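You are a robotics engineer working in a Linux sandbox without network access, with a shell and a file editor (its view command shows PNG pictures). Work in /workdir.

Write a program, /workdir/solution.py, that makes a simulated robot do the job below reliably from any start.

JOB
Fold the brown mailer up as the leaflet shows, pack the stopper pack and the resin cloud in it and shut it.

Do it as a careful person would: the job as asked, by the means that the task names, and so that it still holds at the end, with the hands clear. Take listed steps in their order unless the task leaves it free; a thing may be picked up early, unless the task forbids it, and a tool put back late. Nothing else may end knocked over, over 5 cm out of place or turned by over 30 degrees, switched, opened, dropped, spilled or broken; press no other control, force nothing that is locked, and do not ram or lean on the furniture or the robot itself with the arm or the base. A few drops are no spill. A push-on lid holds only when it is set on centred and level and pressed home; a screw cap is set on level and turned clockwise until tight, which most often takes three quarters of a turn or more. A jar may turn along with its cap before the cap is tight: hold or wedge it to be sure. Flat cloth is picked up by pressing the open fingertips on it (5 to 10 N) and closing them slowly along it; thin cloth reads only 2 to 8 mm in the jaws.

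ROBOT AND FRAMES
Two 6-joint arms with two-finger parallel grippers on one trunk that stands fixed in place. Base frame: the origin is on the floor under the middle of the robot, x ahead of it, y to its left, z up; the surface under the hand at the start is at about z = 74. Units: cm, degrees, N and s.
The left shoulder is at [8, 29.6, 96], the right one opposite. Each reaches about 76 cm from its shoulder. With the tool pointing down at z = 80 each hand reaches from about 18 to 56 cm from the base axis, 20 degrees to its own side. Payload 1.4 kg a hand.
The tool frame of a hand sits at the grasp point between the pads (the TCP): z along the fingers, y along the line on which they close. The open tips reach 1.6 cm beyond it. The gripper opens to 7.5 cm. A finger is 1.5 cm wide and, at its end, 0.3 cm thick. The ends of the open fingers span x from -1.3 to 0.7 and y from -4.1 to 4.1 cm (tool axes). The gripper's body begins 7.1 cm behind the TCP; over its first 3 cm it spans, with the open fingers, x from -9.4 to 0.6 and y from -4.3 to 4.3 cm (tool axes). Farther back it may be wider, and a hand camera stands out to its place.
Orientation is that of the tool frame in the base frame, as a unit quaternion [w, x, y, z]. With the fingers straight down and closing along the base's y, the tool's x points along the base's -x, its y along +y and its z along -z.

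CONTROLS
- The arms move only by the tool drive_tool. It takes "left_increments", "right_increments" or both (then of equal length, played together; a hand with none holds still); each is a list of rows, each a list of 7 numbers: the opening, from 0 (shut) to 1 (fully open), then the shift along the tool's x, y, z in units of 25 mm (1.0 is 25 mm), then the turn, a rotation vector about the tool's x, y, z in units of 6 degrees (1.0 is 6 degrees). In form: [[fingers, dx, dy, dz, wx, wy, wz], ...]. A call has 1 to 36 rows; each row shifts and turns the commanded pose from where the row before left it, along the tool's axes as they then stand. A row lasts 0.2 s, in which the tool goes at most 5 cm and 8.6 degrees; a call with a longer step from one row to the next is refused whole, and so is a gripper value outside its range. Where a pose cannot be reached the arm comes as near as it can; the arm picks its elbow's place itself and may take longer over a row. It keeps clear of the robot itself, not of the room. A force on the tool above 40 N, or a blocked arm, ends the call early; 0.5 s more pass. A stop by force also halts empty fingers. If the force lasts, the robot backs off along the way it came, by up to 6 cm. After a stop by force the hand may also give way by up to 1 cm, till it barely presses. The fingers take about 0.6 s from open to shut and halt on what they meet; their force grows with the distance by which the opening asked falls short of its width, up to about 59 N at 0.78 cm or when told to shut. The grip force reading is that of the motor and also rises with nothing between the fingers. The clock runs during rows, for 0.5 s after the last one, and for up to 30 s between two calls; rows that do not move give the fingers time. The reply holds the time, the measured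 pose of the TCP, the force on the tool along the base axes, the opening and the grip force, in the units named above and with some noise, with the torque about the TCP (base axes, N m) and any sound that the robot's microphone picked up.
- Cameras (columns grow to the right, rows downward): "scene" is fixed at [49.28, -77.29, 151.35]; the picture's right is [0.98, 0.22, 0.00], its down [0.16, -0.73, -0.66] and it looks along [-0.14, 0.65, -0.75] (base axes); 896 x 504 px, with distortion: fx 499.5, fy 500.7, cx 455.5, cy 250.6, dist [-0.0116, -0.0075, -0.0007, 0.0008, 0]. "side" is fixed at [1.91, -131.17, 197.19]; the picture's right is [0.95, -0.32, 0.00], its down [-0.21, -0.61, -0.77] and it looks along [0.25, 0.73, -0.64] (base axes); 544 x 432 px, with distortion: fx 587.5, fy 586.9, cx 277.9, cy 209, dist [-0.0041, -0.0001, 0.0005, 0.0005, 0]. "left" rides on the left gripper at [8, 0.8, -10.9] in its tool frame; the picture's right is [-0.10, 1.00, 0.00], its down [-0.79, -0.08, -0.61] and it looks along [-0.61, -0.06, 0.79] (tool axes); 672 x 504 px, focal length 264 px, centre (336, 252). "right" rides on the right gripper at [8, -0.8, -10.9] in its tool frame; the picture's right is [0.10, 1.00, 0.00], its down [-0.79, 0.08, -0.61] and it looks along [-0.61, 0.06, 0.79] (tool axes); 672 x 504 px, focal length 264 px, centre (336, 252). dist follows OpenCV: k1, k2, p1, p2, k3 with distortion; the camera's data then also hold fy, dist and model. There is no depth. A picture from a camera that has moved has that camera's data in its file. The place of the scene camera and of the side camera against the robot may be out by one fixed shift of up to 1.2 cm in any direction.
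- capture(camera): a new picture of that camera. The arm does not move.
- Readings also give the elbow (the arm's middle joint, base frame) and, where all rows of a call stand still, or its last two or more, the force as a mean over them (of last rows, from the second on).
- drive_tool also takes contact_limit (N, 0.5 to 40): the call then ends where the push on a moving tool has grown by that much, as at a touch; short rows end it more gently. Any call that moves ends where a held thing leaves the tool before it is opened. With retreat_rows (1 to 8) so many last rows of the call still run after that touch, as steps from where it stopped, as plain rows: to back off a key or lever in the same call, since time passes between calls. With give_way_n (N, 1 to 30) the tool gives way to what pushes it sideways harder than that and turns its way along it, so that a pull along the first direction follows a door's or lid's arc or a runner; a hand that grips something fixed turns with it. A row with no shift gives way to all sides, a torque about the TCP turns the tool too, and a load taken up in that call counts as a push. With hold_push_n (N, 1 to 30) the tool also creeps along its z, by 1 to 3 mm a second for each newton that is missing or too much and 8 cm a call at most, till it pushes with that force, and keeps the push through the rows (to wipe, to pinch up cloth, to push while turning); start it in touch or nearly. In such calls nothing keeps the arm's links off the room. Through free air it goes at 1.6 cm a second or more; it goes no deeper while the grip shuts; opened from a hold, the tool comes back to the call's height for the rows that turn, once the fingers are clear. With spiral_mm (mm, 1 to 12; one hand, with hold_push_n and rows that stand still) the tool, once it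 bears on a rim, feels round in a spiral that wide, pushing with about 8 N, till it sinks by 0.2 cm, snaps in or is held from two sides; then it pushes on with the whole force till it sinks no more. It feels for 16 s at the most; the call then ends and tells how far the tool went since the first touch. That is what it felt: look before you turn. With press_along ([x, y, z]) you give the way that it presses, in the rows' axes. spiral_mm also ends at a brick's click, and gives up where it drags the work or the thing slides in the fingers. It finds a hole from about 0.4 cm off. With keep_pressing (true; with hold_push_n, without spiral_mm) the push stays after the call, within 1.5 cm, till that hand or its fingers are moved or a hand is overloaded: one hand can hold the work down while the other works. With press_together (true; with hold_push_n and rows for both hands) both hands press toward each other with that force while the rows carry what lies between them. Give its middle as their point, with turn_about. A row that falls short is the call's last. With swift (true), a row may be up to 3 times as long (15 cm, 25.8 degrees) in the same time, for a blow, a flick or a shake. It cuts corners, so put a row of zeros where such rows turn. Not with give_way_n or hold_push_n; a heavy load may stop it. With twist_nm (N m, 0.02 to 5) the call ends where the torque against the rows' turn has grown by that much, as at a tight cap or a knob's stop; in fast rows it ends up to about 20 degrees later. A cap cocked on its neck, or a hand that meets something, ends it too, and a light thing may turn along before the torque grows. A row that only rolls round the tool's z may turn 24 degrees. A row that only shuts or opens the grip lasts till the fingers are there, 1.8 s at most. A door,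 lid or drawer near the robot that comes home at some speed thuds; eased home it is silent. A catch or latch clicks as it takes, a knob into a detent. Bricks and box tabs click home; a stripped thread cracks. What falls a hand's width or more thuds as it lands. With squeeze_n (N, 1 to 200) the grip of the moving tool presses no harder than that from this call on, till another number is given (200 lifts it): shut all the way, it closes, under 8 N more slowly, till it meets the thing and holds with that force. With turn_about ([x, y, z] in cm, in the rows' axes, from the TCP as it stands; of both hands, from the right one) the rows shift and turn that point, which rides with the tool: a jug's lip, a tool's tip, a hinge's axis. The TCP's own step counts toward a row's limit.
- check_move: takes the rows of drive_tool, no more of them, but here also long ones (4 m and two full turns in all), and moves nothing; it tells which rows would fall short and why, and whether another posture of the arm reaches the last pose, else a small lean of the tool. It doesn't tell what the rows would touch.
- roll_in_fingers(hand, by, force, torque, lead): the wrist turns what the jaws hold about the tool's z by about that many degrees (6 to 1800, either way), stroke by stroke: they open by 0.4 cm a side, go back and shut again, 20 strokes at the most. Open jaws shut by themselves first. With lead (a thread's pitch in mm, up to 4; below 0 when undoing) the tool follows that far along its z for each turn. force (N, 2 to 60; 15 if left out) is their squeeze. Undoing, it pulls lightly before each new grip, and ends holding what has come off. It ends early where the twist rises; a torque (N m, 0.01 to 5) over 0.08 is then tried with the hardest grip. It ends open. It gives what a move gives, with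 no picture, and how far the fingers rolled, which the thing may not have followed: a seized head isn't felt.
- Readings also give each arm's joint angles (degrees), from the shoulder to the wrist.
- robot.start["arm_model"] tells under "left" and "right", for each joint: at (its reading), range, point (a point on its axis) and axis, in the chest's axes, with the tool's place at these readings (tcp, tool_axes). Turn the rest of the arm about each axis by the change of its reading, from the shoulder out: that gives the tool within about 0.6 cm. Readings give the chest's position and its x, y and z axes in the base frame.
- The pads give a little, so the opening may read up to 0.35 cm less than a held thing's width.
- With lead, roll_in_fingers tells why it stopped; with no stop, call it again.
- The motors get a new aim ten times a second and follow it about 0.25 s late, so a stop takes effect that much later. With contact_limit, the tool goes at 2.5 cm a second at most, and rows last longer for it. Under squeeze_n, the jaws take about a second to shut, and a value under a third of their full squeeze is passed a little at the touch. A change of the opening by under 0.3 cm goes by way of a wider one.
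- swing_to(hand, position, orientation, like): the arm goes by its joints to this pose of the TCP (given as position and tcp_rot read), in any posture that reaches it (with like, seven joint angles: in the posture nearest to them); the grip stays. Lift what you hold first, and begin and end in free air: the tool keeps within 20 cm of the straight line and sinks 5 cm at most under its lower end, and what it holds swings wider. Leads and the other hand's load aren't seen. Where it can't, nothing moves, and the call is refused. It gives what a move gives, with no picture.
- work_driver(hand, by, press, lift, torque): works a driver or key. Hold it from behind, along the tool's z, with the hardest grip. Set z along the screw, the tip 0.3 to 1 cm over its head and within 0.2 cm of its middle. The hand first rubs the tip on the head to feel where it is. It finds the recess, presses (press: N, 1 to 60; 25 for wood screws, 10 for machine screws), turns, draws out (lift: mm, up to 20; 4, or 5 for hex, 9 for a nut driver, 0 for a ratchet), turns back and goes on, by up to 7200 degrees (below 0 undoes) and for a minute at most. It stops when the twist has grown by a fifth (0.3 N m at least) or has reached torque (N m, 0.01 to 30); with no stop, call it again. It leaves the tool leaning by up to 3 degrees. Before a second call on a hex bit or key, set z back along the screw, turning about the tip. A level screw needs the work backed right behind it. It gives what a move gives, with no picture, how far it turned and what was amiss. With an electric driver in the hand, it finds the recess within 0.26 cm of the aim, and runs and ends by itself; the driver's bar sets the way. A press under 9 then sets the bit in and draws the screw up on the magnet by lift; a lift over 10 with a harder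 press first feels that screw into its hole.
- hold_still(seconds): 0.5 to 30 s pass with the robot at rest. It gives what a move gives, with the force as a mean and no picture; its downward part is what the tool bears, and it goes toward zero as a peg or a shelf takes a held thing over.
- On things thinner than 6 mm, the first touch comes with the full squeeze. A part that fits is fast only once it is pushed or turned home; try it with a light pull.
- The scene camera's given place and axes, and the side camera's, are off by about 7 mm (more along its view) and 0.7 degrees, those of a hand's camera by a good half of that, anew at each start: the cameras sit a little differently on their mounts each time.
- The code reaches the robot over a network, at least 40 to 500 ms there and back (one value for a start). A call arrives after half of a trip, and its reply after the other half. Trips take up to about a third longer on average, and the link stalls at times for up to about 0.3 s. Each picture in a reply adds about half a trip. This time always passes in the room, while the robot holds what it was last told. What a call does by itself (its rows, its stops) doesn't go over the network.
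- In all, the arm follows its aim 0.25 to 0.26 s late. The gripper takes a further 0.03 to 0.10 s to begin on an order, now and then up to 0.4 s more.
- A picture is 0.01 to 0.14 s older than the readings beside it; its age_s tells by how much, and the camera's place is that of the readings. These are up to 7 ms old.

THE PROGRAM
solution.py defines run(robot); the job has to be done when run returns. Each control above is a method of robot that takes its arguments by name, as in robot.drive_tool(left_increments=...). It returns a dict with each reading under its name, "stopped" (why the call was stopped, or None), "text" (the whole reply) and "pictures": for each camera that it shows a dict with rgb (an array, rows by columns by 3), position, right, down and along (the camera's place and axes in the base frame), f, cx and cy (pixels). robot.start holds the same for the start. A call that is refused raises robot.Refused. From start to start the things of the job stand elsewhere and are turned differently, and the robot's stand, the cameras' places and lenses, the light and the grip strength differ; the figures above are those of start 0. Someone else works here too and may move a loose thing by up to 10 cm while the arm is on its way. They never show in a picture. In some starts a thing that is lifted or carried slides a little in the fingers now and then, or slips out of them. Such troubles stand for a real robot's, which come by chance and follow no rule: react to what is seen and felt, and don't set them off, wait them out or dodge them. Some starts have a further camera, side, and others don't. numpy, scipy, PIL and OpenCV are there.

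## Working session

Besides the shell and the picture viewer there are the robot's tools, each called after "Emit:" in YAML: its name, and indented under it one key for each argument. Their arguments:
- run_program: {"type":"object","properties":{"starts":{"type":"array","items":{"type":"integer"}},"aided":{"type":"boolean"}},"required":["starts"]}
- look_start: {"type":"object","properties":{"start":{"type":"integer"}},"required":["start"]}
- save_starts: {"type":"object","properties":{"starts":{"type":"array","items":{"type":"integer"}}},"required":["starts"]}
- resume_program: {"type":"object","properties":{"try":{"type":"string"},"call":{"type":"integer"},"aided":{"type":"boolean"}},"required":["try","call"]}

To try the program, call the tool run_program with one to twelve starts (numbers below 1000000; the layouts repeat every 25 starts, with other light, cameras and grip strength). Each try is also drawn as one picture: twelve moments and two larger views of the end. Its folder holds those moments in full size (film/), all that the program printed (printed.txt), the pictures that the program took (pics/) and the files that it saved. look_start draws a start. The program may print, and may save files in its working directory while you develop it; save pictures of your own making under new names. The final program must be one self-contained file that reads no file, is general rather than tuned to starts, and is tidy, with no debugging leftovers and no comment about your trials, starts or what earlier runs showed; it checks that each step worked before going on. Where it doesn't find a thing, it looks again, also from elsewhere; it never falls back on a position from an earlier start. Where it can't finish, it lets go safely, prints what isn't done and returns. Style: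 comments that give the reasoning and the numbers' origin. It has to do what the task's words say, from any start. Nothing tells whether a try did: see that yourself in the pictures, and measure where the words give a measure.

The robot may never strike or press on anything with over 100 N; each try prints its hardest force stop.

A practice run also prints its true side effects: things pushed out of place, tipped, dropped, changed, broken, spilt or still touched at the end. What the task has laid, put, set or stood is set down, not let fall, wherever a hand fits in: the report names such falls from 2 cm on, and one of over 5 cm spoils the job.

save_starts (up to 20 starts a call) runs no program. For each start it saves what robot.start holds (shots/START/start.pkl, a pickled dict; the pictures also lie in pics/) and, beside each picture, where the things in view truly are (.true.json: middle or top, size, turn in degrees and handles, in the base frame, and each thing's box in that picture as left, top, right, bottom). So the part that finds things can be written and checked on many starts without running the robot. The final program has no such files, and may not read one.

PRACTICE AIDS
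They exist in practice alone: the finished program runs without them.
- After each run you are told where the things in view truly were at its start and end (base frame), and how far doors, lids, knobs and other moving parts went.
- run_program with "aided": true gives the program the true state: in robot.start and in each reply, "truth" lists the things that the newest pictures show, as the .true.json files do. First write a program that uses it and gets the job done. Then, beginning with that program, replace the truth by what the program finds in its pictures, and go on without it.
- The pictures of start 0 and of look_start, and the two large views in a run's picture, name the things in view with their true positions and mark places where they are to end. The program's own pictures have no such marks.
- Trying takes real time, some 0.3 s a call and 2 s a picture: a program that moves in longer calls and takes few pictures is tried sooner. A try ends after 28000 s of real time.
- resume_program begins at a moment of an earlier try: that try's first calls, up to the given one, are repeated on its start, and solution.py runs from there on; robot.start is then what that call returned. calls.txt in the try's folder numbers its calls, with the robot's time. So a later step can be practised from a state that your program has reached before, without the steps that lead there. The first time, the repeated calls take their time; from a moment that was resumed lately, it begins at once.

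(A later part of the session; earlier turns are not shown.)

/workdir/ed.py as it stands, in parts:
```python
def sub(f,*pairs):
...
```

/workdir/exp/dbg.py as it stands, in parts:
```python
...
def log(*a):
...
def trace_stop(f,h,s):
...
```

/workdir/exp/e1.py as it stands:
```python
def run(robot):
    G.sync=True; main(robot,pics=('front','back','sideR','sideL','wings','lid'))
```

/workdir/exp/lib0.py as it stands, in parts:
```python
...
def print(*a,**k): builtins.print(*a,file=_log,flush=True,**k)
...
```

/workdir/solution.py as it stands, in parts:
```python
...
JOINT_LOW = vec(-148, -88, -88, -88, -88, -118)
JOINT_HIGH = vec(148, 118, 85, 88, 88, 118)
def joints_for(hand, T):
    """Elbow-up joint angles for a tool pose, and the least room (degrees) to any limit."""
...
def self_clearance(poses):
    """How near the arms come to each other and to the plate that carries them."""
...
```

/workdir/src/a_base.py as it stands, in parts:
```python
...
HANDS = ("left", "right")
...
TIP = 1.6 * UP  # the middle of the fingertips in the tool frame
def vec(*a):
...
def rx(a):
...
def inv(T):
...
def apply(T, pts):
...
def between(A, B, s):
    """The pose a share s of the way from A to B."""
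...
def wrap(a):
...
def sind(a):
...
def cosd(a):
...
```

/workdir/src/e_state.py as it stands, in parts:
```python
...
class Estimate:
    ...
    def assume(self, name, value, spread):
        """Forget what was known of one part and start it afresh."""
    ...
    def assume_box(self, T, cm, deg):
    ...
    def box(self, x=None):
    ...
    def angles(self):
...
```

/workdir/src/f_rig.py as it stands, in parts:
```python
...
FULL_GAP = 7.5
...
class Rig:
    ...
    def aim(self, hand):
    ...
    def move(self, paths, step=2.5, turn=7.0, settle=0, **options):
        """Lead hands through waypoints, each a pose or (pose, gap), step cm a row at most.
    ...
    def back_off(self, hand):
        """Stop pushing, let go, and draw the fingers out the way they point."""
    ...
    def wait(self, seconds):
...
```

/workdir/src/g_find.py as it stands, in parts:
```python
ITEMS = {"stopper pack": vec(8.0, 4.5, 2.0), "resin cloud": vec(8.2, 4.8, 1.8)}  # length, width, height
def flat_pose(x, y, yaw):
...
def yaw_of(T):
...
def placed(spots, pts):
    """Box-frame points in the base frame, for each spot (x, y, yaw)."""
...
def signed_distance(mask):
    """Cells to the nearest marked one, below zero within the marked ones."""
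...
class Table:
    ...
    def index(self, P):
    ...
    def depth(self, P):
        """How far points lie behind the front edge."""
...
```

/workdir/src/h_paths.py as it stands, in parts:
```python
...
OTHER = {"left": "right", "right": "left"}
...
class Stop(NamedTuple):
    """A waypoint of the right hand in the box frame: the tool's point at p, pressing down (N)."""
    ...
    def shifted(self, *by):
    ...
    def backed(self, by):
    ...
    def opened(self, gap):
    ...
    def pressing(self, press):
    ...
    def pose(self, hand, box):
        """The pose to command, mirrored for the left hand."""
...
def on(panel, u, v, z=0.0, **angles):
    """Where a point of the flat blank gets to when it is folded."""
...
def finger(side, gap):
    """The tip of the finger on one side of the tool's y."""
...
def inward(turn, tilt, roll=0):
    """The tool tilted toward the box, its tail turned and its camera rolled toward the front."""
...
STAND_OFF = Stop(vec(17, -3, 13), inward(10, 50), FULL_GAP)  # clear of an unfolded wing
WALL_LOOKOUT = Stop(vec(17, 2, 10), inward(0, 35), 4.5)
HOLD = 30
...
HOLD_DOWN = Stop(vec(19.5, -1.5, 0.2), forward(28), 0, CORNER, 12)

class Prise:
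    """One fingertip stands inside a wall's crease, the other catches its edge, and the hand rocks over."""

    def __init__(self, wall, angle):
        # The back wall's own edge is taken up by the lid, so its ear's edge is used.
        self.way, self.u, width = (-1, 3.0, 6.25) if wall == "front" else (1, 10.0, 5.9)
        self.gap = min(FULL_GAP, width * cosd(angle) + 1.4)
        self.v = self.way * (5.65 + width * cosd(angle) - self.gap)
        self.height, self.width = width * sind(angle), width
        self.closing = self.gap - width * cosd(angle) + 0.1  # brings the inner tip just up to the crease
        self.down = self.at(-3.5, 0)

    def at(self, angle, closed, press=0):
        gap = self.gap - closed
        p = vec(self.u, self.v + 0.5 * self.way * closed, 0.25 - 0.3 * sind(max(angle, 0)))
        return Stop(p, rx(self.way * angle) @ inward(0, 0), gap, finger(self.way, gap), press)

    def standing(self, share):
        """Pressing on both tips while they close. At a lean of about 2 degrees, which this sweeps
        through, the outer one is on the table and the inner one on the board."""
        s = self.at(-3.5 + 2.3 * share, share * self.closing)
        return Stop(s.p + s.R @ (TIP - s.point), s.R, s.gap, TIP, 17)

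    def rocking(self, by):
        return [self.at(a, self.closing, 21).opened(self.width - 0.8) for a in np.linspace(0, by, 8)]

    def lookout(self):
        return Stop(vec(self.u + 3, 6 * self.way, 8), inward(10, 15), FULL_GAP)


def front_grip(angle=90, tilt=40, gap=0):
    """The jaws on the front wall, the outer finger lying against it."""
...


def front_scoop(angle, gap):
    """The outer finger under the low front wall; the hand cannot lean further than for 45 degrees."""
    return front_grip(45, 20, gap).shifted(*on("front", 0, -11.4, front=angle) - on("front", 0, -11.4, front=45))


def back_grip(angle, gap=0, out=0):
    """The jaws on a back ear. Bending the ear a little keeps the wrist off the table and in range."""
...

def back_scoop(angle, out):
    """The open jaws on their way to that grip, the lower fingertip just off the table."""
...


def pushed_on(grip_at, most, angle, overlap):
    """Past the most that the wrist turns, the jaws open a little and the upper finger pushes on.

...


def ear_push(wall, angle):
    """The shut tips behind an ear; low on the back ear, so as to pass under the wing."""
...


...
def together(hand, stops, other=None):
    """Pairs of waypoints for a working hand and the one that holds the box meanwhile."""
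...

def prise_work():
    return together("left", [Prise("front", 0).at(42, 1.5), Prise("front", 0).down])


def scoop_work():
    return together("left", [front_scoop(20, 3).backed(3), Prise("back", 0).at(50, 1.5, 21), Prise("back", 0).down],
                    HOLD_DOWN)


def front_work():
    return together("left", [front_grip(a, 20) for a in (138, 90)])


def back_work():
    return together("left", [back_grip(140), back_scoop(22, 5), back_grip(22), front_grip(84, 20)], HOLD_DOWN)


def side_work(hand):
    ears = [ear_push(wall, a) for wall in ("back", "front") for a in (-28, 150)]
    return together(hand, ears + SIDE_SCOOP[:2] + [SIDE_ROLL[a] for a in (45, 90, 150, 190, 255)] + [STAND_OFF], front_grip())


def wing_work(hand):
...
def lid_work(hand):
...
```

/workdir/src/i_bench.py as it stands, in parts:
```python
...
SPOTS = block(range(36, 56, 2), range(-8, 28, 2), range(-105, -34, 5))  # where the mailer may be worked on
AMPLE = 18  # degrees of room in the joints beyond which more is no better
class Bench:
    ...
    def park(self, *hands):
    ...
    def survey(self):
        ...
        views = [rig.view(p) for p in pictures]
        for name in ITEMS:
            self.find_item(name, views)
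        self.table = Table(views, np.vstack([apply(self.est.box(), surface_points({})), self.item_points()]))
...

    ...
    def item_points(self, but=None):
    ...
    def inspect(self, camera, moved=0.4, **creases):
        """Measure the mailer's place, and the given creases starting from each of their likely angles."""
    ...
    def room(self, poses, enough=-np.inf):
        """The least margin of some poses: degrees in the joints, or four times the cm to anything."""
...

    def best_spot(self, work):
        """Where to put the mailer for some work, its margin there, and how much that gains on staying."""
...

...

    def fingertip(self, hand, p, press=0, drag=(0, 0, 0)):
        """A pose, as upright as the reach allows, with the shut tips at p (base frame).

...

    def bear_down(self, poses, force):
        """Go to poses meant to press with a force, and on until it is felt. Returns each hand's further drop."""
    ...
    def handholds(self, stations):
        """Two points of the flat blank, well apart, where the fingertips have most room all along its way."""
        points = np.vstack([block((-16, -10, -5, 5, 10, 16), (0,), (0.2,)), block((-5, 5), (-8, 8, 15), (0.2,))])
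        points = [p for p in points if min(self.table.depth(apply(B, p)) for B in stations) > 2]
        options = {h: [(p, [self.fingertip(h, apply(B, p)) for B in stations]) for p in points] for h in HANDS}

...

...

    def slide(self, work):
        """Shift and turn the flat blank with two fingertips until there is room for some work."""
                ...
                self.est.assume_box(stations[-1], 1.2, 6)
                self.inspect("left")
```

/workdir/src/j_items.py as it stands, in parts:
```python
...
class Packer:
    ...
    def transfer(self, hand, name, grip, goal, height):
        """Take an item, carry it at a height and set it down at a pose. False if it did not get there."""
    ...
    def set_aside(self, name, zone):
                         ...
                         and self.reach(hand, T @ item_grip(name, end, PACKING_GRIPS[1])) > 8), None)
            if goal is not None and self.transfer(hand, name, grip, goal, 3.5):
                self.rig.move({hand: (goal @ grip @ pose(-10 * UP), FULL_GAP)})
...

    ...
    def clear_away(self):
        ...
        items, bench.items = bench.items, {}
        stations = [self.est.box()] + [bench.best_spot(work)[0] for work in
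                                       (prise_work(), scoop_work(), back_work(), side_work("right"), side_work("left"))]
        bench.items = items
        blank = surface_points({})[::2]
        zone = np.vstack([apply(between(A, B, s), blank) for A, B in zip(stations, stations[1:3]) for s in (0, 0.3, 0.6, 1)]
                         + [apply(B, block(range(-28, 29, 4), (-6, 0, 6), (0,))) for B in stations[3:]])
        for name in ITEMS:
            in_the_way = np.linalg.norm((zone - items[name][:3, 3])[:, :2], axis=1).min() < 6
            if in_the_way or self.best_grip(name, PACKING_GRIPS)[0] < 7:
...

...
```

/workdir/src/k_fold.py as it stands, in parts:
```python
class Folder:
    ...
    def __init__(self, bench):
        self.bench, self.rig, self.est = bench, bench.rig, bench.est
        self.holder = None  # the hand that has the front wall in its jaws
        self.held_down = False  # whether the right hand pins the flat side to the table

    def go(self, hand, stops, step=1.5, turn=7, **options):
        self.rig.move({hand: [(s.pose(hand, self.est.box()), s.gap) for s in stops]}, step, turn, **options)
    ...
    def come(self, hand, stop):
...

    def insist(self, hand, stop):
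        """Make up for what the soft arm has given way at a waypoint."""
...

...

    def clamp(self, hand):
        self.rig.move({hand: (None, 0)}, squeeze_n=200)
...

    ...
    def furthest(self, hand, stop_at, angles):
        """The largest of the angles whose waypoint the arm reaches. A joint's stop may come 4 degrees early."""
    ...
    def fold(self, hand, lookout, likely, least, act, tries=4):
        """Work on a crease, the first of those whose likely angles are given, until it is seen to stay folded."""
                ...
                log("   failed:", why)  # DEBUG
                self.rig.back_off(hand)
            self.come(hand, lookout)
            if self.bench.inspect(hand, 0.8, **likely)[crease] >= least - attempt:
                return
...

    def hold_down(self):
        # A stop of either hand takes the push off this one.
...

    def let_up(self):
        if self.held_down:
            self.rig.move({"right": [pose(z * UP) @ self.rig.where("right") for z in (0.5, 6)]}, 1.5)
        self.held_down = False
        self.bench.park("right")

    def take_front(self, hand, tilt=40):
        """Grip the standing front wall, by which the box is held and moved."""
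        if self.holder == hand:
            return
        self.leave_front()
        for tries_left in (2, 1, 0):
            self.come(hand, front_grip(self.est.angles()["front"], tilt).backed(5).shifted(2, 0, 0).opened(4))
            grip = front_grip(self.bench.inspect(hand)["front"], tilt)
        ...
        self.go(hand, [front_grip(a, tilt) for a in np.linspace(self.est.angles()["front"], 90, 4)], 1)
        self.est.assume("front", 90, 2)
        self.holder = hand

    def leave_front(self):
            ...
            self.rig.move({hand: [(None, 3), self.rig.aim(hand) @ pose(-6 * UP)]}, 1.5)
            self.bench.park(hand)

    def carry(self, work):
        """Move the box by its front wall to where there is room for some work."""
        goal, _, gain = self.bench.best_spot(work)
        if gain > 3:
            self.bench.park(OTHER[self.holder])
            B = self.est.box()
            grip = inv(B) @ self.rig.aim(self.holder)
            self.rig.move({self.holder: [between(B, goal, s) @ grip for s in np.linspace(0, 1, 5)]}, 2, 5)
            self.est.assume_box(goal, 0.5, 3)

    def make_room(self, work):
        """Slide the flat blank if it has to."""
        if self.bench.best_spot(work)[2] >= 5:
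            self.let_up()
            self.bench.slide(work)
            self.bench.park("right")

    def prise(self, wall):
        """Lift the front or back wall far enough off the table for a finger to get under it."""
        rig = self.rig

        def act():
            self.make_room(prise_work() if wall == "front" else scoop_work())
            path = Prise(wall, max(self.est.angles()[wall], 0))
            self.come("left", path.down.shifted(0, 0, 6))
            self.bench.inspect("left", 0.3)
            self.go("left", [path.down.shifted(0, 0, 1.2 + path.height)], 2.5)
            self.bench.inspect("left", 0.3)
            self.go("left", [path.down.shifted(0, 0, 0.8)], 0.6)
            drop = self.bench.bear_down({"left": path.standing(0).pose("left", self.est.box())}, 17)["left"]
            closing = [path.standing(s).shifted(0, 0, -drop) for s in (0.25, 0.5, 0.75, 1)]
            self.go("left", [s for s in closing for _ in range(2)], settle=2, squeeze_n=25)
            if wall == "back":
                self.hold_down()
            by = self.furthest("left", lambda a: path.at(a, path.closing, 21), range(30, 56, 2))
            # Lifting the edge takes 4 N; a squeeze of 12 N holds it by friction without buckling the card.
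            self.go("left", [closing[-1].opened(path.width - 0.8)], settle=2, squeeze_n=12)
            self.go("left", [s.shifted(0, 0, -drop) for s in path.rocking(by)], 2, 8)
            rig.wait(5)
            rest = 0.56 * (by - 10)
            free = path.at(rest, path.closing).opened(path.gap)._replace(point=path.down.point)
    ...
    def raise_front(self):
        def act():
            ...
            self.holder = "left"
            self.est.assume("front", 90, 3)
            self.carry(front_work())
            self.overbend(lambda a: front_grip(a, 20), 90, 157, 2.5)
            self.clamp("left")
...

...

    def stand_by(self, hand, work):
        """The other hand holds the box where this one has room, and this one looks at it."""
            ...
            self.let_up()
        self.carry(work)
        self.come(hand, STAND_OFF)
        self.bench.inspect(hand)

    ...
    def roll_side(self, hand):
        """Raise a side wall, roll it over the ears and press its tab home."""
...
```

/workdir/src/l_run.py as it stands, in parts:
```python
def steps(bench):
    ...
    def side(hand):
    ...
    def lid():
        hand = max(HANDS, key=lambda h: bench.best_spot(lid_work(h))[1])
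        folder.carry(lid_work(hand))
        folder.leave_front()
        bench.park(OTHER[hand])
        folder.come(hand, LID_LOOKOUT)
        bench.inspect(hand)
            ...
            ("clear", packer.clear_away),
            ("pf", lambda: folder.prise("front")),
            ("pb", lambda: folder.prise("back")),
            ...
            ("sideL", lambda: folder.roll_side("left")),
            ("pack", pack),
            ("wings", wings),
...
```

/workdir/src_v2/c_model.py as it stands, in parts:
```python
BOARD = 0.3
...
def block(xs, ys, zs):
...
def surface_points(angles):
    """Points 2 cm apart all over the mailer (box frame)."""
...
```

```bash
cd /workdir; cp -r src src_v3; cat ed.py; cat > /tmp/e.py <<'EOF'
from ed import sub
sub('h',
('class Prise:','def front_grip('),
'''class Prise:
    """One fingertip stands inside the front wall's crease, the other catches its edge, and the hand rocks over."""

    WIDTH = 6.25
    LOOKOUT = Stop(vec(6, -6, 8), inward(10, 15), FULL_GAP)

    def __init__(self, angle=0):
        span, self.height = self.WIDTH * cosd(angle), self.WIDTH * sind(angle)
        self.gap = min(FULL_GAP, span + 1.4)
        self.v = self.gap - span - 5.65
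        self.closing = self.gap - span + 0.1  # brings the inner tip just up to the crease
        self.down = self.at(-3.5, 0)

    def at(self, angle, closed, press=0):
        gap = self.gap - closed
        p = vec(3, self.v - 0.5 * closed, 0.25 - 0.3 * sind(max(angle, 0)))
        return Stop(p, rx(-angle) @ inward(0, 0), gap, finger(-1, gap), press)

    def standing(self, share):
        """Pressing on both tips while they close. At a lean of about 2 degrees, which this sweeps
        through, the outer one is on the table and the inner one on the board."""
        s = self.at(-3.5 + 2.3 * share, share * self.closing)
        return Stop(s.p + s.R @ (TIP - s.point), s.R, s.gap, TIP, 17)

    def rocked(self, angle):
        return self.at(angle, self.closing, 21).opened(self.WIDTH - 0.8)


''',
('def back_scoop(','def pushed_on('),
'''def tipped(by, stop):
    """The right hand tips the floor about its front edge; the left one's waypoint rises with the back crease."""
    return {"right": front_grip(90 - by, 30), "left": stop.shifted(0, 10.3 * (cosd(by) - 1), 10.3 * sind(by))}


def back_press(angle, press=0):
    """The shut tips on the outside of the back wall as it leans far over."""
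    return Stop(on("back", 4, 10.3, back=angle), inward(0, 20), 0, TIP, press)


''',
('def pushed_on(','def ear_push('),
'''def front_push(most, angle, press):
    """Past the most that the wrist turns, the jaws open a little and the upper finger pushes the wall on."""
    R, play = front_grip(most, 20).R, 2.5 * sind(angle - most)  # the wall reaches 2.5 cm in between the fingers
    return Stop(front_grip(angle, 20).p, R, BOARD + play, TIP + (0, np.sign(R[2, 1]) * play / 2, 0), press)


''',
('def prise_work():','def side_work('),
'''def scoop_work():
    return together("left", [front_scoop(20, 3).backed(3)], HOLD_DOWN)


def prise_work():
    return together("left", [Prise().at(42, 1.5), Prise().down]) + scoop_work()


def front_work():
    return together("left", [front_grip(a, 20) for a in (138, 90)])


def back_work():
    return (together("left", [back_grip(132), back_grip(35)], HOLD_DOWN) + [tipped(35, back_grip(35, 6, 5))]
            + together("left", [back_grip(132)], back_press(132).shifted(0, 0, 4)) + [{"left": front_grip(90, 20)}])


''')
sub('k',
('    def insist(','    def clamp('),'',
('    def take_front(','        for tries_left'),
'''    def take_front(self, hand, tilt=40):
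        """Grip the standing front wall, by which the box is held and moved."""
        if self.holder == hand:
            return
        self.leave_front()
        self.bench.park(OTHER[hand])
''',
'''1.5)
            self.bench.park(hand)
''','''1.5)
''',
'''        self.held_down = False
        self.bench.park("right")
''','''        self.held_down = False
''',
('    def carry(','    def stand_by('),
'''    def carry(self, work):
        """Move the box by its front wall to where there is room for some work."""
        goal = self.bench.better_spot(work, 14)
        if goal is not None:
            self.bench.park(OTHER[self.holder])
            B = self.est.box()
            grip = inv(B) @ self.rig.aim(self.holder)
            self.rig.move({self.holder: [between(B, goal, s) @ grip for s in np.linspace(0, 1, 5)]}, 2, 5)
            self.est.assume_box(goal, 0.5, 3)

    def prise(self):
        """Lift the front wall far enough off the table for a finger to get under it."""
        def act():
            self.bench.slide(prise_work(), 9)
            path = Prise(max(self.est.angles()["front"], 0))
            self.come("left", path.down.shifted(0, 0, 6))
            self.bench.inspect("left", 0.3)
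            self.go("left", [path.down.shifted(0, 0, 1.2 + path.height)], 2.5)
            self.bench.inspect("left", 0.3)
            self.go("left", [path.down.shifted(0, 0, 0.8)], 0.6)
            drop = self.bench.bear_down({"left": path.standing(0).pose("left", self.est.box())}, 17)["left"]
            closing = [path.standing(s).shifted(0, 0, -drop) for s in (0.25, 0.5, 0.75, 1)]
            self.go("left", [s for s in closing for _ in range(2)], settle=2, squeeze_n=25)
            by = self.furthest("left", path.rocked, range(30, 56, 2))
            # Lifting the edge takes 4 N; a squeeze of 12 N holds it by friction without buckling the card.
            self.go("left", [closing[-1].opened(path.rocked(0).gap)], settle=2, squeeze_n=12)
            self.go("left", [path.rocked(a).shifted(0, 0, -drop) for a in np.linspace(0, by, 8)], 2, 8)
            self.rig.wait(5)
            rest = 0.56 * (by - 10)
            free = path.at(rest, path.closing).opened(path.gap)._replace(point=path.down.point)
            self.go("left", [path.rocked(rest).pressing(15), *[free.pressing(15)] * 3,
                             free.shifted(0, 0, 0.35), free.shifted(3, 0, 1.8)], 0.6, 4)

        self.fold("left", Prise.LOOKOUT, {"front": (22, 30, 12, 2)}, 16, act, 7)

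    def scoop_front(self):
        """Get the low front wall into the left hand's jaws and stand it up."""
        self.bench.slide(scoop_work(), 2)
        try:
            self.hold_down()
            self.come("left", Stop(vec(9, -11, 7), rx(25) @ inward(0, 20), 3))
            angle = self.bench.inspect("left")["front"]
            under = front_scoop(angle, 3).shifted(0, -0.5, 0)
            self.go("left", [under.backed(3), under], 1)
            self.go("left", [front_scoop(angle, 1.4), front_scoop(45, 0.4)], 0.5)
            self.clamp("left")
        finally:
            self.let_up()
        self.bench.park("right")
        self.go("left", [front_grip(a, 20) for a in np.linspace(45, 90, 5)], 1)
        self.est.assume("front", 90, 3)
        self.holder = "left"

    def raise_front(self):
        def act():
            if self.est.angles()["front"] < 10:
                self.prise()
            if self.est.angles()["front"] < 50:
                self.scoop_front()
            self.take_front("left", 20)
            self.carry(front_work())
            most = self.furthest("left", lambda a: front_grip(a, 20), range(120, 141))
            log("most", most)  # DEBUG
            # From 140 degrees on the ears bear on the side panels, and it takes some 14 N more.
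            push = [front_push(most, most + s * (152 - most), 14 * s) for s in (0.3, 0.6, 1)]
            self.go("left", [front_grip(a, 20) for a in np.linspace(90, most, 10)] + push, 1, 5)
            self.rig.wait(HOLD)
            self.go("left", push[::-1] + [front_grip(a, 20).opened(0.5) for a in np.linspace(most, 90, 6)], 1)
            self.clamp("left")
            self.carry(back_work())
            self.leave_front()

        self.fold("left", WALL_LOOKOUT, {"front": (90, 65, 40, 20)}, 82, act)

    def take_back(self):
        """Get the back wall's ear into the left hand's jaws; a low one is lifted by tipping the blank."""
        angle = self.est.angles()["back"]
        by = min(50 - angle, 35) if angle < 45 else 0
        if by:
            self.take_front("right", 30)
            self.carry(back_work())
        way_in = [tipped(by, back_grip(angle + by, 6, out))["left"] for out in (5.5, 0)]
        self.come("left", way_in[0])
        self.bench.inspect("left")
        lowering = [tipped(a, back_grip(angle + by)) for a in np.linspace(by, 0, 6)]
        if by:
            self.go("right", [stops["right"] for stops in lowering[::-1]], 1, 4, settle=2)
        self.go("left", way_in, 0.8)
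        self.clamp("left")
        if by:
            self.rig.move({h: [stops[h].pose(h, self.est.box()) for stops in lowering] for h in HANDS}, 0.6, 4)
            trace_stop(self, "left", lowering[-1]["left"])  # DEBUG
            self.leave_front()
        self.est.assume("back", angle + by, 5)
        return angle + by

    def raise_back(self):
        def act():
            start = self.take_back()
            self.hold_down()
            most = self.furthest("left", back_grip, range(120, 138))
            log("most", most)  # DEBUG
            self.go("left", [back_grip(a) for a in np.linspace(start, most, 10)], 1, 5)
            self.est.assume("back", most, 5)
            # An ear cannot pass on the force for the last degrees, so the other hand presses on the wall itself.
            self.let_up()
            over = back_press(most).shifted(2, 2.5, 4)
            self.come("right", over)
            self.go("right", [back_press(most)], 1)
            self.go("left", [back_grip(most, 3.5)])
            self.go("right", [back_press(145, 6), back_press(151, 18)], 0.3)
            self.rig.wait(HOLD)
            self.go("right", [back_press(most)], 0.4)
            self.go("left", [back_grip(most, 0.5)], settle=2)
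            self.go("right", [over, over.shifted(14, -1, 5)], 2)
            self.bench.park("right")
            self.go("left", [back_grip(a, 0.5) for a in np.linspace(most, 90, 6)] + [back_grip(90, 3), back_grip(90, 3, 5)], 1)

        self.fold("left", STAND_OFF, {"back": (88, 65, 40, 20, 2)}, 84, act)

''',
'''        if self.held_down:
            self.let_up()
        self.carry(work)
''','''        self.carry(work)
''',
'''                self.rig.back_off(hand)
            self.come(hand, lookout)
''','''                self.recover(hand)
            self.come(hand, lookout)
''',
'''    def hold_down(self):''',
'''    def recover(self, hand):
        """After a mishap the working hand draws back, and a hand that holds the box sets it straight."""
        self.rig.back_off(hand)
        self.let_up()
        if self.holder == OTHER[hand]:
            self.go(self.holder, [self.grip], 1, 4)
        else:
            self.holder = None
            self.bench.park(OTHER[hand])

    def hold_down(self):''',
'''        self.est.assume("front", 90, 2)
        self.holder = hand
''','''        self.est.assume("front", 90, 2)
        self.holder, self.grip = hand, front_grip(90, tilt)
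''',
'''        self.holder = None  # the hand that has the front wall in its jaws
''','''        self.holder = self.grip = None  # the hand that has the front wall in its jaws, and its waypoint
''',
'''        self.est.assume("front", 90, 3)
        self.holder = "left"
''','''        self.est.assume("front", 90, 3)
        self.holder, self.grip = "left", front_grip(90, 20)
''')
sub('i',
('    def best_spot(','    def fingertip('),
'''    def best_spot(self, work, B):
        """Where to move the mailer from pose B for some work, its margin there, and its margin at B."""
        table = self.table
        spots = np.vstack([(B[0, 3], B[1, 3], yaw_of(B)), SPOTS])
        way = spots - spots[0]
        way[:, 2] = wrap(way[:, 2])
        cost = 0.2 * np.linalg.norm(way[:, :2], axis=1) + 0.05 * np.abs(way[:, 2])
        # The floor's middle, and whatever is pressed on, has to be well on the table.
        pressed = [s.p for stops in work for s in stops.values() if s.press] + [(0, 0, 0)]
        limit = np.min([np.full(len(spots), AMPLE), 3 * table.depth(spots) - 9, 4 * table.depth(placed(spots, pressed)).min(1),
                        *(4 * self.elbow_room(spots[0] + s * way) + 9 * (1 - s) for s in (0.4, 0.7, 1))], 0)
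        merits = np.full(len(spots), -np.inf)
        for i in [0, *np.argsort(cost - limit)]:
            enough, least = merits.max() + cost[i], limit[i]
            for stops in work:
                if least > enough:
                    least = min(least, self.room({h: s.pose(h, flat_pose(*spots[i])) for h, s in stops.items()}, enough))
            merits[i] = least - cost[i] if least > enough else merits[i]
        best = merits.argmax()
        log("spot", spots[0].round(), "->", spots[best].round(), round(merits[best] + cost[best]), round(merits[0]))  # DEBUG
        return flat_pose(*spots[best]), merits[best] + cost[best], merits[0]

    def better_spot(self, work, enough):
        """The best spot for some work, or None if the mailer may as well stay."""
        goal, there, here = self.best_spot(work, self.est.box())
        return goal if here < min(enough, there - 3) else None

    def elbow_room(self, spots):
        """How far the mailer would be from other things at each spot."""
        own, table = surface_points(self.est.angles()), self.table
        taken = np.zeros(table.SHAPE, bool)
        taken[table.index(self.item_points())] = True
        return np.minimum(table.to_any + 1, signed_distance(taken) - 0.5)[table.index(placed(spots, own))].min(1)

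''',
'''        points = np.vstack([block((-16, -10, -5, 5, 10, 16), (0,), (0.2,)), block((-5, 5), (-8, 8, 15), (0.2,))])
''','''        rows = (-8 if self.est.angles()["front"] < 8 else -3.5, 8, 15)
        points = np.vstack([block((-16, -10, -5, 5, 10, 16), (0,), (0.2,)), block((-5, 5), rows, (0.2,))])
''',
('    def slide(','            B = self.est.box()\n            share'),
'''    def slide(self, work, enough):
        """Shift and turn the flat blank with two fingertips until some work has a margin that is enough."""
        for stroke in range(9):
            goal = self.better_spot(work, enough - stroke / 2)
            if goal is None:
                break
''',
'''                self.inspect("left")
''','''                self.inspect("left")
        self.park("right")
''')
sub('j',
('        stations = [self.est.box()] + [','        for name in ITEMS:\n            in_the_way'),
'''        stations = [self.est.box()]
        for work in (prise_work(), front_work(), back_work(), side_work("left"), side_work("right")):
            stations.append(bench.best_spot(work, stations[-1])[0])
        bench.items = items
        blank = surface_points({})[::2]
        zone = np.vstack([apply(between(A, B, s), blank) for A, B in zip(stations, stations[1:4]) for s in (0, 0.3, 0.6, 1)]
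                         + [apply(B, block(range(-28, 29, 4), (-6, 0, 6), (0,))) for B in stations[4:]])
''',
'''            if goal is not None and self.transfer(''','''            if goal is not None: log("grip to", goal[:2, 3], np.linalg.norm((zone - goal[:3, 3])[:, :2], axis=1).min().round(1))  # DEBUG
            if goal is not None and self.transfer(''')
sub('l','bench.best_spot(lid_work(h))[1]','bench.best_spot(lid_work(h), bench.est.box())[1]',
('            ("pf", lambda','            ("pack", pack)'),
'''            ("pf", folder.prise),
            ("front", folder.raise_front),
            ("back", folder.raise_back),
            ("earsL", lambda: side("left")),
            ("sideL", lambda: folder.roll_side("left")),
            ("earsR", lambda: side("right")),
            ("sideR", lambda: folder.roll_side("right")),
''',
'''        folder.leave_front()
        for name''','''        folder.leave_front()
        bench.park()
        for name''')
EOF
python3 /tmp/e.py; ./mk exp/e1.py; export OMP_NUM_THREADS=1; for s in 0 2 11 13 19 20; do echo $s; done | xargs -P2 -n1 ./dry
```

```text
def sub(f,*pairs):
    f='/workdir/'+(f if '/' in f else 'src/'+[n for n in __import__('os').listdir('/workdir/src') if n.startswith(f+'_')][0]); s=open(f).read()
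    for a,b in zip(pairs[::2],pairs[1::2]):
        if isinstance(a,tuple):
            assert s.count(a[0])==1,(f,a[0],s.count(a[0])); i=s.index(a[0]); j=s.index(a[1],i+1) if a[1] else len(s); s=s[:i]+b+s[j:]
        else:
            assert s.count(a)==1,(f,a,s.count(a)); s=s.replace(a,b)
    open(f,'w').write(s)Traceback (most recent call last):
  File "/workdir/./dry", line 45, in <module>
    f=Fake(); run(f); print(n,f'[{f.t:.0f}s cpu{time.process_time()-t:.0f}]',re.sub(r'(@\w+ )+(@\w+)',r'\2',re.sub(' +',' ',' '.join(k for i,k in enumerate(out) if not i or k!=out[i-1]))))
              ~~~^^^
  File "solution.py", line 2146, in run
    G.sync=True; main(robot,pics=('front','back','sideR','sideL','wings','lid'))
                 ~~~~^^^^^^^^^^^^^^^^^^^^^^^^^^^^^^^^^^^^^^^^^^^^^^^^^^^^^^^^^^^
  File "solution.py", line 2137, in main
    checkpoint(b,n)
    ~~~~~~~~~~^^^^^
  File "solution.py", line 2095, in checkpoint
    pickle.dump((d,(b.table and b.table.__dict__,b.items,[{k:v for k,v in o.__dict__.items() if k not in('bench','rig','est')} for o in (G.folder,G.packer)]),G.n,G.T),open(f'ck_{name}.pkl','wb')); log('CHECKPOINT',name,'call',G.n,'clock',b.rig.reply['clock'])
    ~~~~~~~~~~~^^^^^^^^^^^^^^^^^^^^^^^^^^^^^^^^^^^^^^^^^^^^^^^^^^^^^^^^^^^^^^^^^^^^^^^^^^^^^^^^^^^^^^^^^^^^^^^^^^^^^^^^^^^^^^^^^^^^^^^^^^^^^^^^^^^^^^^^^^^^^^^^^^^^^^^^^^^^^^^^^^^^^^^^^^^^^^^^^^^^
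_pickle.PicklingError: Can't pickle <class 'Stop'>: attribute lookup Stop on builtins failed
Traceback (most recent call last):
  File "/workdir/./dry", line 45, in <module>
    f=Fake(); run(f); print(n,f'[{f.t:.0f}s cpu{time.process_time()-t:.0f}]',re.sub(r'(@\w+ )+(@\w+)',r'\2',re.sub(' +',' ',' '.join(k for i,k in enumerate(out) if not i or k!=out[i-1]))))
              ~~~^^^
  File "solution.py", line 2146, in run
    G.sync=True; main(robot,pics=('front','back','sideR','sideL','wings','lid'))
                 ~~~~^^^^^^^^^^^^^^^^^^^^^^^^^^^^^^^^^^^^^^^^^^^^^^^^^^^^^^^^^^^
  File "solution.py", line 2137, in main
    checkpoint(b,n)
    ~~~~~~~~~~^^^^^
  File "solution.py", line 2095, in checkpoint
    pickle.dump((d,(b.table and b.table.__dict__,b.items,[{k:v for k,v in o.__dict__.items() if k not in('bench','rig','est')} for o in (G.folder,G.packer)]),G.n,G.T),open(f'ck_{name}.pkl','wb')); log('CHECKPOINT',name,'call',G.n,'clock',b.rig.reply['clock'])
    ~~~~~~~~~~~^^^^^^^^^^^^^^^^^^^^^^^^^^^^^^^^^^^^^^^^^^^^^^^^^^^^^^^^^^^^^^^^^^^^^^^^^^^^^^^^^^^^^^^^^^^^^^^^^^^^^^^^^^^^^^^^^^^^^^^^^^^^^^^^^^^^^^^^^^^^^^^^^^^^^^^^^^^^^^^^^^^^^^^^^^^^^^^^^^^^
_pickle.PicklingError: Can't pickle <class 'Stop'>: attribute lookup Stop on builtins failed
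Traceback (most recent call last):
  File "/workdir/./dry", line 45, in <module>
    f=Fake(); run(f); print(n,f'[{f.t:.0f}s cpu{time.process_time()-t:.0f}]',re.sub(r'(@\w+ )+(@\w+)',r'\2',re.sub(' +',' ',' '.join(k for i,k in enumerate(out) if not i or k!=out[i-1]))))
              ~~~^^^
  File "solution.py", line 2146, in run
    G.sync=True; main(robot,pics=('front','back','sideR','sideL','wings','lid'))
                 ~~~~^^^^^^^^^^^^^^^^^^^^^^^^^^^^^^^^^^^^^^^^^^^^^^^^^^^^^^^^^^^
  File "solution.py", line 2137, in main
    checkpoint(b,n)
    ~~~~~~~~~~^^^^^
  File "solution.py", line 2095, in checkpoint
    pickle.dump((d,(b.table and b.table.__dict__,b.items,[{k:v for k,v in o.__dict__.items() if k not in('bench','rig','est')} for o in (G.folder,G.packer)]),G.n,G.T),open(f'ck_{name}.pkl','wb')); log('CHECKPOINT',name,'call',G.n,'clock',b.rig.reply['clock'])
    ~~~~~~~~~~~^^^^^^^^^^^^^^^^^^^^^^^^^^^^^^^^^^^^^^^^^^^^^^^^^^^^^^^^^^^^^^^^^^^^^^^^^^^^^^^^^^^^^^^^^^^^^^^^^^^^^^^^^^^^^^^^^^^^^^^^^^^^^^^^^^^^^^^^^^^^^^^^^^^^^^^^^^^^^^^^^^^^^^^^^^^^^^^^^^^^
_pickle.PicklingError: Can't pickle <class 'Stop'>: attribute lookup Stop on builtins failed
Traceback (most recent call last):
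  File "/workdir/./dry", line 45, in <module>
    f=Fake(); run(f); print(n,f'[{f.t:.0f}s cpu{time.process_time()-t:.0f}]',re.sub(r'(@\w+ )+(@\w+)',r'\2',re.sub(' +',' ',' '.join(k for i,k in enumerate(out) if not i or k!=out[i-1]))))
              ~~~^^^
  File "solution.py", line 2146, in run
    G.sync=True; main(robot,pics=('front','back','sideR','sideL','wings','lid'))
                 ~~~~^^^^^^^^^^^^^^^^^^^^^^^^^^^^^^^^^^^^^^^^^^^^^^^^^^^^^^^^^^^
  File "solution.py", line 2137, in main
    checkpoint(b,n)
    ~~~~~~~~~~^^^^^
  File "solution.py", line 2095, in checkpoint
    pickle.dump((d,(b.table and b.table.__dict__,b.items,[{k:v for k,v in o.__dict__.items() if k not in('bench','rig','est')} for o in (G.folder,G.packer)]),G.n,G.T),open(f'ck_{name}.pkl','wb')); log('CHECKPOINT',name,'call',G.n,'clock',b.rig.reply['clock'])
    ~~~~~~~~~~~^^^^^^^^^^^^^^^^^^^^^^^^^^^^^^^^^^^^^^^^^^^^^^^^^^^^^^^^^^^^^^^^^^^^^^^^^^^^^^^^^^^^^^^^^^^^^^^^^^^^^^^^^^^^^^^^^^^^^^^^^^^^^^^^^^^^^^^^^^^^^^^^^^^^^^^^^^^^^^^^^^^^^^^^^^^^^^^^^^^^
_pickle.PicklingError: Can't pickle <class 'Stop'>: attribute lookup Stop on builtins failed
Traceback (most recent call last):
  File "/workdir/./dry", line 45, in <module>
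    f=Fake(); run(f); print(n,f'[{f.t:.0f}s cpu{time.process_time()-t:.0f}]',re.sub(r'(@\w+ )+(@\w+)',r'\2',re.sub(' +',' ',' '.join(k for i,k in enumerate(out) if not i or k!=out[i-1]))))
              ~~~^^^
  File "solution.py", line 2146, in run
    G.sync=True; main(robot,pics=('front','back','sideR','sideL','wings','lid'))
                 ~~~~^^^^^^^^^^^^^^^^^^^^^^^^^^^^^^^^^^^^^^^^^^^^^^^^^^^^^^^^^^^
  File "solution.py", line 2137, in main
    checkpoint(b,n)
    ~~~~~~~~~~^^^^^
  File "solution.py", line 2095, in checkpoint
    pickle.dump((d,(b.table and b.table.__dict__,b.items,[{k:v for k,v in o.__dict__.items() if k not in('bench','rig','est')} for o in (G.folder,G.packer)]),G.n,G.T),open(f'ck_{name}.pkl','wb')); log('CHECKPOINT',name,'call',G.n,'clock',b.rig.reply['clock'])
    ~~~~~~~~~~~^^^^^^^^^^^^^^^^^^^^^^^^^^^^^^^^^^^^^^^^^^^^^^^^^^^^^^^^^^^^^^^^^^^^^^^^^^^^^^^^^^^^^^^^^^^^^^^^^^^^^^^^^^^^^^^^^^^^^^^^^^^^^^^^^^^^^^^^^^^^^^^^^^^^^^^^^^^^^^^^^^^^^^^^^^^^^^^^^^^^
_pickle.PicklingError: Can't pickle <class 'Stop'>: attribute lookup Stop on builtins failed
Traceback (most recent call last):
  File "/workdir/./dry", line 45, in <module>
    f=Fake(); run(f); print(n,f'[{f.t:.0f}s cpu{time.process_time()-t:.0f}]',re.sub(r'(@\w+ )+(@\w+)',r'\2',re.sub(' +',' ',' '.join(k for i,k in enumerate(out) if not i or k!=out[i-1]))))
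              ~~~^^^
  File "solution.py", line 2146, in run
    G.sync=True; main(robot,pics=('front','back','sideR','sideL','wings','lid'))
                 ~~~~^^^^^^^^^^^^^^^^^^^^^^^^^^^^^^^^^^^^^^^^^^^^^^^^^^^^^^^^^^^
  File "solution.py", line 2137, in main
    checkpoint(b,n)
    ~~~~~~~~~~^^^^^
  File "solution.py", line 2095, in checkpoint
    pickle.dump((d,(b.table and b.table.__dict__,b.items,[{k:v for k,v in o.__dict__.items() if k not in('bench','rig','est')} for o in (G.folder,G.packer)]),G.n,G.T),open(f'ck_{name}.pkl','wb')); log('CHECKPOINT',name,'call',G.n,'clock',b.rig.reply['clock'])
    ~~~~~~~~~~~^^^^^^^^^^^^^^^^^^^^^^^^^^^^^^^^^^^^^^^^^^^^^^^^^^^^^^^^^^^^^^^^^^^^^^^^^^^^^^^^^^^^^^^^^^^^^^^^^^^^^^^^^^^^^^^^^^^^^^^^^^^^^^^^^^^^^^^^^^^^^^^^^^^^^^^^^^^^^^^^^^^^^^^^^^^^^^^^^^^^
_pickle.PicklingError: Can't pickle <class 'Stop'>: attribute lookup Stop on builtins failed
```

```bash
cd /workdir; cat > /tmp/e.py <<'EOF'
from ed import sub
sub('k','self.holder = self.grip = None  # the hand that has the front wall in its jaws, and its waypoint','self.holder, self.tilt = None, 0  # the hand that has the front wall in its jaws, and its lean',
'[self.grip]','[front_grip(90, self.tilt)]','self.holder, self.grip = hand, front_grip(90, tilt)','self.holder, self.tilt = hand, tilt','self.holder, self.grip = "left", front_grip(90, 20)','self.holder, self.tilt = "left", 20')
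EOF
python3 /tmp/e.py; cat > drys <<'EOF'
#!/bin/bash
export OMP_NUM_THREADS=1; cd /workdir; for s in "$@"; do echo $s; done | xargs -P2 -I{} sh -c './dry {} 2>&1 | grep -v "^ *[~^]*$" | tail -4 | cut -c1-900'
EOF
chmod +x drys; ./mk exp/e1.py; ./drys 0 2 11 13 19 20
```

```text
2 [622s cpu25] @survey spot[ 46 4 -40]:11 grip resin cloud 14 left 0 35 grip to [40. 40.] 10.5 @clear spot[ 46 4 -40]:11 @sideR grip stopper pack 14 right 180 35 grip resin cloud 14 left 0 29 @pack spot[ 44 2 -80]:10 spot[ 44 2 -85]:10 @end
0 [650s cpu37] @survey spot[ 46 10 -45]:10 grip resin cloud 14 left 0 0 grip to [40. 44.] 12.1 @clear spot[ 46 10 -45]:10 @sideR grip stopper pack 14 right 180 23 grip resin cloud 14 left 0 35 @pack spot[ 42 4 -85]:10 @end
11 [660s cpu17] @survey spot[ 46 -2 -45]:-7 spot[ 48 -4 -55]:1 spot[ 48 -6 -60]:4 spot[ 48 -6 -60]:3 spot[ 46 -6 -80]:-4 grip stopper pack 14 right 0 23 grip to [ 36. -34.] 8.9 @clear spot[ 46 -2 -45]:-7 @pf spot[ 48 -6 -60]:4 !! close 38 1.3 spot[ 48 -8 -55]:6 spot[ 46 -8 -55]:1 spot[ 48 -6 -60]:4 @front spot[ 48 -6 -60]:4 route right 52 37 @sideR grip stopper pack 14 right 0 29 grip resin cloud 14 left 180 29 @pack spot[ 52 -8 -85]:10 spot[ 52 -8 -105]:10 @wings spot[ 50 -8 -105]:11 @end
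13 [685s cpu25] @survey spot[ 46 4 -40]:11 grip stopper pack 14 right 0 35 grip to [ 42. -40.] 9.8 grip resin cloud -29 left 0 48 grip resin cloud 14 left 0 41 grip to [66. 36.] 9.9 @clear spot[ 46 4 -40]:11 @sideR grip stopper pack 14 right 0 35 grip resin cloud 14 left 0 35 @pack spot[ 46 -2 -80]:10 spot[ 46 -2 -90]:10 @end
19 [671s cpu42] @survey spot[ 46 16 -50]:8 spot[ 38 12 -45]:-15 grip stopper pack 1 left 180 48 grip stopper pack 14 left 180 35 grip to [58. 58.] 9.2 @clear spot[ 46 16 -50]:8 route right 595 24 !! close 29 -3.4 @pf spot[ 46 18 -55]:11 spot[ 38 12 -45]:-15 route left 39 20 !! close 57 -0.8 @front !! close 58 1.1 spot[ 38 12 -45]:-15 !! close 63 1.3 !! close 64 1.3 !! close 65 1.3 !! close 83 1.5 route left 100 25 !! close 84 -1.8 @back route left 19 31 !! close 85 -0.1 @sideR grip stopper pack 14 left 180 35 grip resin cloud 14 left 180 35 !! close 159 -1.2 @pack spot[ 44 20 -65]:10 spot[ 44 20 -90]:10 @wings spot[ 38 18 -100]:-2 @end
20 [658s cpu31] @survey spot[ 46 6 -40]:11 spot[ 42 2 -50]:5 grip stopper pack 14 right 180 35 grip to [ 62. -16.] 6.3 grip resin cloud 7 left 180 0 grip to [20. 46.] 12.9 @clear spot[ 46 6 -40]:11 @pf spot[ 46 6 -40]:11 spot[ 42 2 -50]:5 @front spot[ 42 2 -50]:5 !! close 76 1.0 !! close 77 1.0 route right 49 14 !! close 78 1.0 !! close 79 1.0 !! close 80 1.0 !! close 81 1.0 !! close 83 1.0 !! close 84 1.0 !! close 85 1.0 route right 81 23 !! close 86 1.0 !! close 87 1.0 route left 78 20 !! close 88 -1.5 @back route left 12 15 !! close 89 0.2 @sideR grip stopper pack 14 right 180 35 grip resin cloud 14 left 180 29 !! close 162 -0.1 @pack spot[ 44 6 -85]:10 spot[ 44 6 -90]:10 @end
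```

```bash
cd /workdir; cat > exp/rm.py <<'EOF'
import sys,numpy as np
ns={}; exec(compile(open('/workdir/solution.py').read(),'solution.py','exec'),ns); globals().update(ns)
def room(poses):
    o=[]
    for h,T in poses.items():
        q,m=joints_for(h,T); d=np.minimum(q-JOINT_LOW,JOINT_HIGH-q); j=d.argmin()
        o.append((m,h[0]+(str(j+1) if d[j]<=m+1e-6 else 'd')))
    one=min(self_clearance({h:T}) for h,T in poses.items()); c=self_clearance(poses)
    o.append((4*c,'pl' if one<=c+1e-6 else 'aa'))
    return min(o)
def table(work,ys=(0,16),xs=range(36,54,4),yaws=range(-95,-24,10)):
    print('    '+' | '.join(' '.join(f'{a:>6}' for a in yaws) for y in ys))
    for x in xs:
        o=[]
        for y in ys:
            r=[]
            for a in yaws:
                m=min((*room({h:s.pose(h,flat_pose(x,y,a)) for h,s in st.items()}),i) for i,st in enumerate(work))
                r.append('     +' if m[0]>=15 else f'{max(m[0],-99):3.0f}{"ABCDEFGHIJKLMN"[m[2]]}{m[1]}')
            o.append(' '.join(r))
        print(f'{x:3} '+' | '.join(o))
EOF
cat > /tmp/a.py <<'EOF'
exec(open('/workdir/exp/rm.py').read())
table(prise_work()); table(back_work()); table(front_work())
EOF
python3 /tmp/a.py
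```

```text
       -95    -85    -75    -65    -55    -45    -35    -25 |    -95    -85    -75    -65    -55    -45    -35    -25
 36 -13Cpl -13Cpl -13Cpl -13Cpl -13Cpl -12Cpl -11Cpl  -7Cpl | -81Cl4 -13Cpl -13Cpl -13Cpl -13Cpl -12Cpl  -9Cpl  -7Cpl
 40 -24Al4 -21Al4  -7Al4  -7Cpl  -7Cpl  -7Cpl  -7Cpl  -7Cpl | -10Cl3  -7Cl3  -6Cpl  -7Cpl  -7Cpl  -7Cpl  -7Cpl -15Crd
 44 -25Al4 -22Al4 -18Al4 -13Al4  -7Al4   2Cpl   4Cpl -15Caa |  -7Al4  -5Al4  -2Al4   1Cpl   4Cpl   2Cpl -14Crd -36Crd
 48 -45Ald -41Ald -36Ald -30Ald -22Ald -12Ald  -6Caa -22Crd | -29Al4 -27Al4 -23Al4 -13Al4  -4Al4 -12Crd -35Crd -57Crd
 52 -65Ald -62Ald -57Ald -51Ald -43Ald -34Ald -25Crd -46Crd | -29Al4 -27Al4 -25Al4 -23Al4 -19Al4 -34Crd -56Crd -79Crd
       -95    -85    -75    -65    -55    -45    -35    -25 |    -95    -85    -75    -65    -55    -45    -35    -25
 36  -1Cl4   4Cpl  11Cpl   5Apl   1Apl  -9Apl -14Cr6 -31Cr6 | -39Al6 -24Al6  -7Al6  -1Drd -11Drd -23Al4 -64Al4 -37Drd
 40 -21Cl4  12Cl4      +  14Apl   6Apl   0Cr6 -17Cr6 -34Cr6 | -36Al6 -22Cl4  -9Drd -18Drd -27Drd -36Drd -45Drd -53Drd
 44 -30Bld  -2Cl4      +      +  10Drd  -3Cr6 -20Cr6 -36Cr6 | -44Cld -30Cl4 -26Drd -35Drd -44Drd -53Drd -62Drd -70Drd
 48 -55Bld -22Bld   7Drd  -2Drd -11Drd -19Drd -26Drd -37Cr6 | -67Cld -40Cld -44Drd -53Drd -62Drd -71Drd -79Drd -87Drd
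 52 -79Bld -46Bld -14Drd -23Drd -32Drd -40Drd -47Drd -54Drd | -90Cld -63Cld -62Drd -71Drd -80Drd -89Drd -98Drd -99Drd
       -95    -85    -75    -65    -55    -45    -35    -25 |    -95    -85    -75    -65    -55    -45    -35    -25
 36 -19Al4  -0Al4      +      +  14Bpl   7Bpl   3Bpl   0Bpl |  -6Al4   0Al4   8Al4      +  14Bpl   7Bpl   3Bpl   0Bpl
 40 -27Al4 -22Al4   2Al4      +      +      +      +      + | -21Al4 -11Al4  -1Al4   9Al4      +      +      +      +
 44 -42Ald -27Ald -16Al4   7Al4      +      +      +      + | -33Al4 -31Al4 -16Al4  -2Al4  12Al4      +      +      +
 48 -64Ald -50Ald -33Ald -13Ald   9Ald      +      +      + | -41Ald -31Al4 -28Al4 -23Al4   0Al4      +      +      +
 52 -87Ald -73Ald -56Ald -37Ald -15Ald   8Ald      +      + | -64Ald -54Ald -42Ald -27Ald -18Al4   5Al4      +      +
```

```bash
cd /workdir; cat > /tmp/e.py <<'EOF'
from ed import sub
sub('h','on("back", 4, 10.3, back=angle), inward(0, 20), 0','on("back", 5, 10.3, back=angle), inward(0, 42, 35), 0',
'''the hand cannot lean further than for 45 degrees."""
    return front_grip(45, 20, gap).shifted(*on("front", 0, -11.4, front=angle) - on("front", 0, -11.4, front=45))''',
'''leaning further than for 54 degrees, the wrist meets the robot."""
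    return front_grip(54, 20, gap).shifted(*on("front", 0, -11.4, front=angle) - on("front", 0, -11.4, front=54))''',
'front_scoop(20, 3).backed(3)','front_scoop(20, 3).backed(2.5)')
sub('k','[under.backed(3), under]','[under.backed(2.8), under]','front_scoop(45, 0.4)]','front_scoop(40, 1), front_scoop(54, 0.4)]','np.linspace(45, 90, 5)','np.linspace(54, 90, 5)')
EOF
python3 /tmp/e.py; ./mk exp/e1.py; cat > /tmp/a.py <<'EOF'
exec(open('/workdir/exp/rm.py').read())
table(prise_work(),xs=range(38,50,2)); table(back_work(),xs=range(38,50,2))
EOF
python3 /tmp/a.py
```

```text
       -95    -85    -75    -65    -55    -45    -35    -25 |    -95    -85    -75    -65    -55    -45    -35    -25
 38 -14Al4  -7Al4  -5Cpl  -7Cpl  -7Cpl  -7Cpl  -7Cpl  -7Cpl |  -5Cl3  -4Cl3  -5Cpl  -7Cpl  -7Cpl  -7Cpl  -7Cpl  -7Cpl
 40 -24Al4 -21Al4  -7Al4  -1Cpl  -6Cpl  -7Cpl  -7Cpl  -5Cpl |  -1Cl3  -0Cl3   1Cpl  -1Cpl  -6Cpl  -7Cpl  -7Cpl -15Crd
 42 -25Al4 -22Al4 -18Al4  -6Al4   2Cpl  -1Cpl  -0Cpl  -2Caa |  -2Al4   0Al4   4Al4   6Cpl   2Cpl  -1Cpl  -3Crd -25Crd
 44 -25Al4 -22Al4 -18Al4 -13Al4  -7Al4   7Cpl   8Cpl -11Caa |  -7Al4  -5Al4  -2Al4   3Al4  10Al4   7Cpl -14Crd -36Crd
 46 -35Ald -31Ald -26Ald -19Ald -11Ald  -1Ald   5Bld -19Caa | -15Al4 -13Al4  -9Al4  -3Al4   4Al4  -2Crd -24Crd -46Crd
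 48 -45Ald -41Ald -36Ald -30Ald -22Ald -12Ald  -9Caa -22Crd | -29Al4 -27Al4 -23Al4 -13Al4  -4Al4 -12Crd -35Crd -57Crd
       -95    -85    -75    -65    -55    -45    -35    -25 |    -95    -85    -75    -65    -55    -45    -35    -25
 38  -9Cl4  10Cpl      +   9Apl   3Apl -12Dr4 -20Dr4 -33Cr6 | -37Al6 -22Al6  -4Al6  -1Drd -23Drd -44Drd -64Drd -82Drd
 40 -21Cl4  12Cl4      +  14Apl   4Dr4 -15Dr4 -27Drd -41Drd | -36Al6 -22Cl4  -2Al6 -11Drd -33Drd -54Drd -73Drd -91Drd
 42 -21Cl4   6Cl4      +      +  -9Dr4 -22Drd -38Drd -51Drd | -35Cl4 -31Cl4  -5Cl4 -21Drd -43Drd -64Drd -83Drd -99Drd
 44 -30Bld  -2Cl4      +   4Drd -15Drd -33Drd -49Drd -62Drd | -44Cld -30Cl4 -10Cl4 -31Drd -53Drd -74Drd -93Drd -99Drd
 46 -43Bld -13Cl4  14Drd  -7Drd -27Drd -45Drd -60Drd -73Drd | -56Cld -30Cl4 -21Cl4 -42Drd -63Drd -84Drd -99Drd -99Drd
 48 -55Bld -22Bld   2Drd -19Drd -38Drd -56Drd -71Drd -84Drd | -67Cld -40Cld -30Drd -52Drd -74Drd -95Drd -99Drd -99Drd
```

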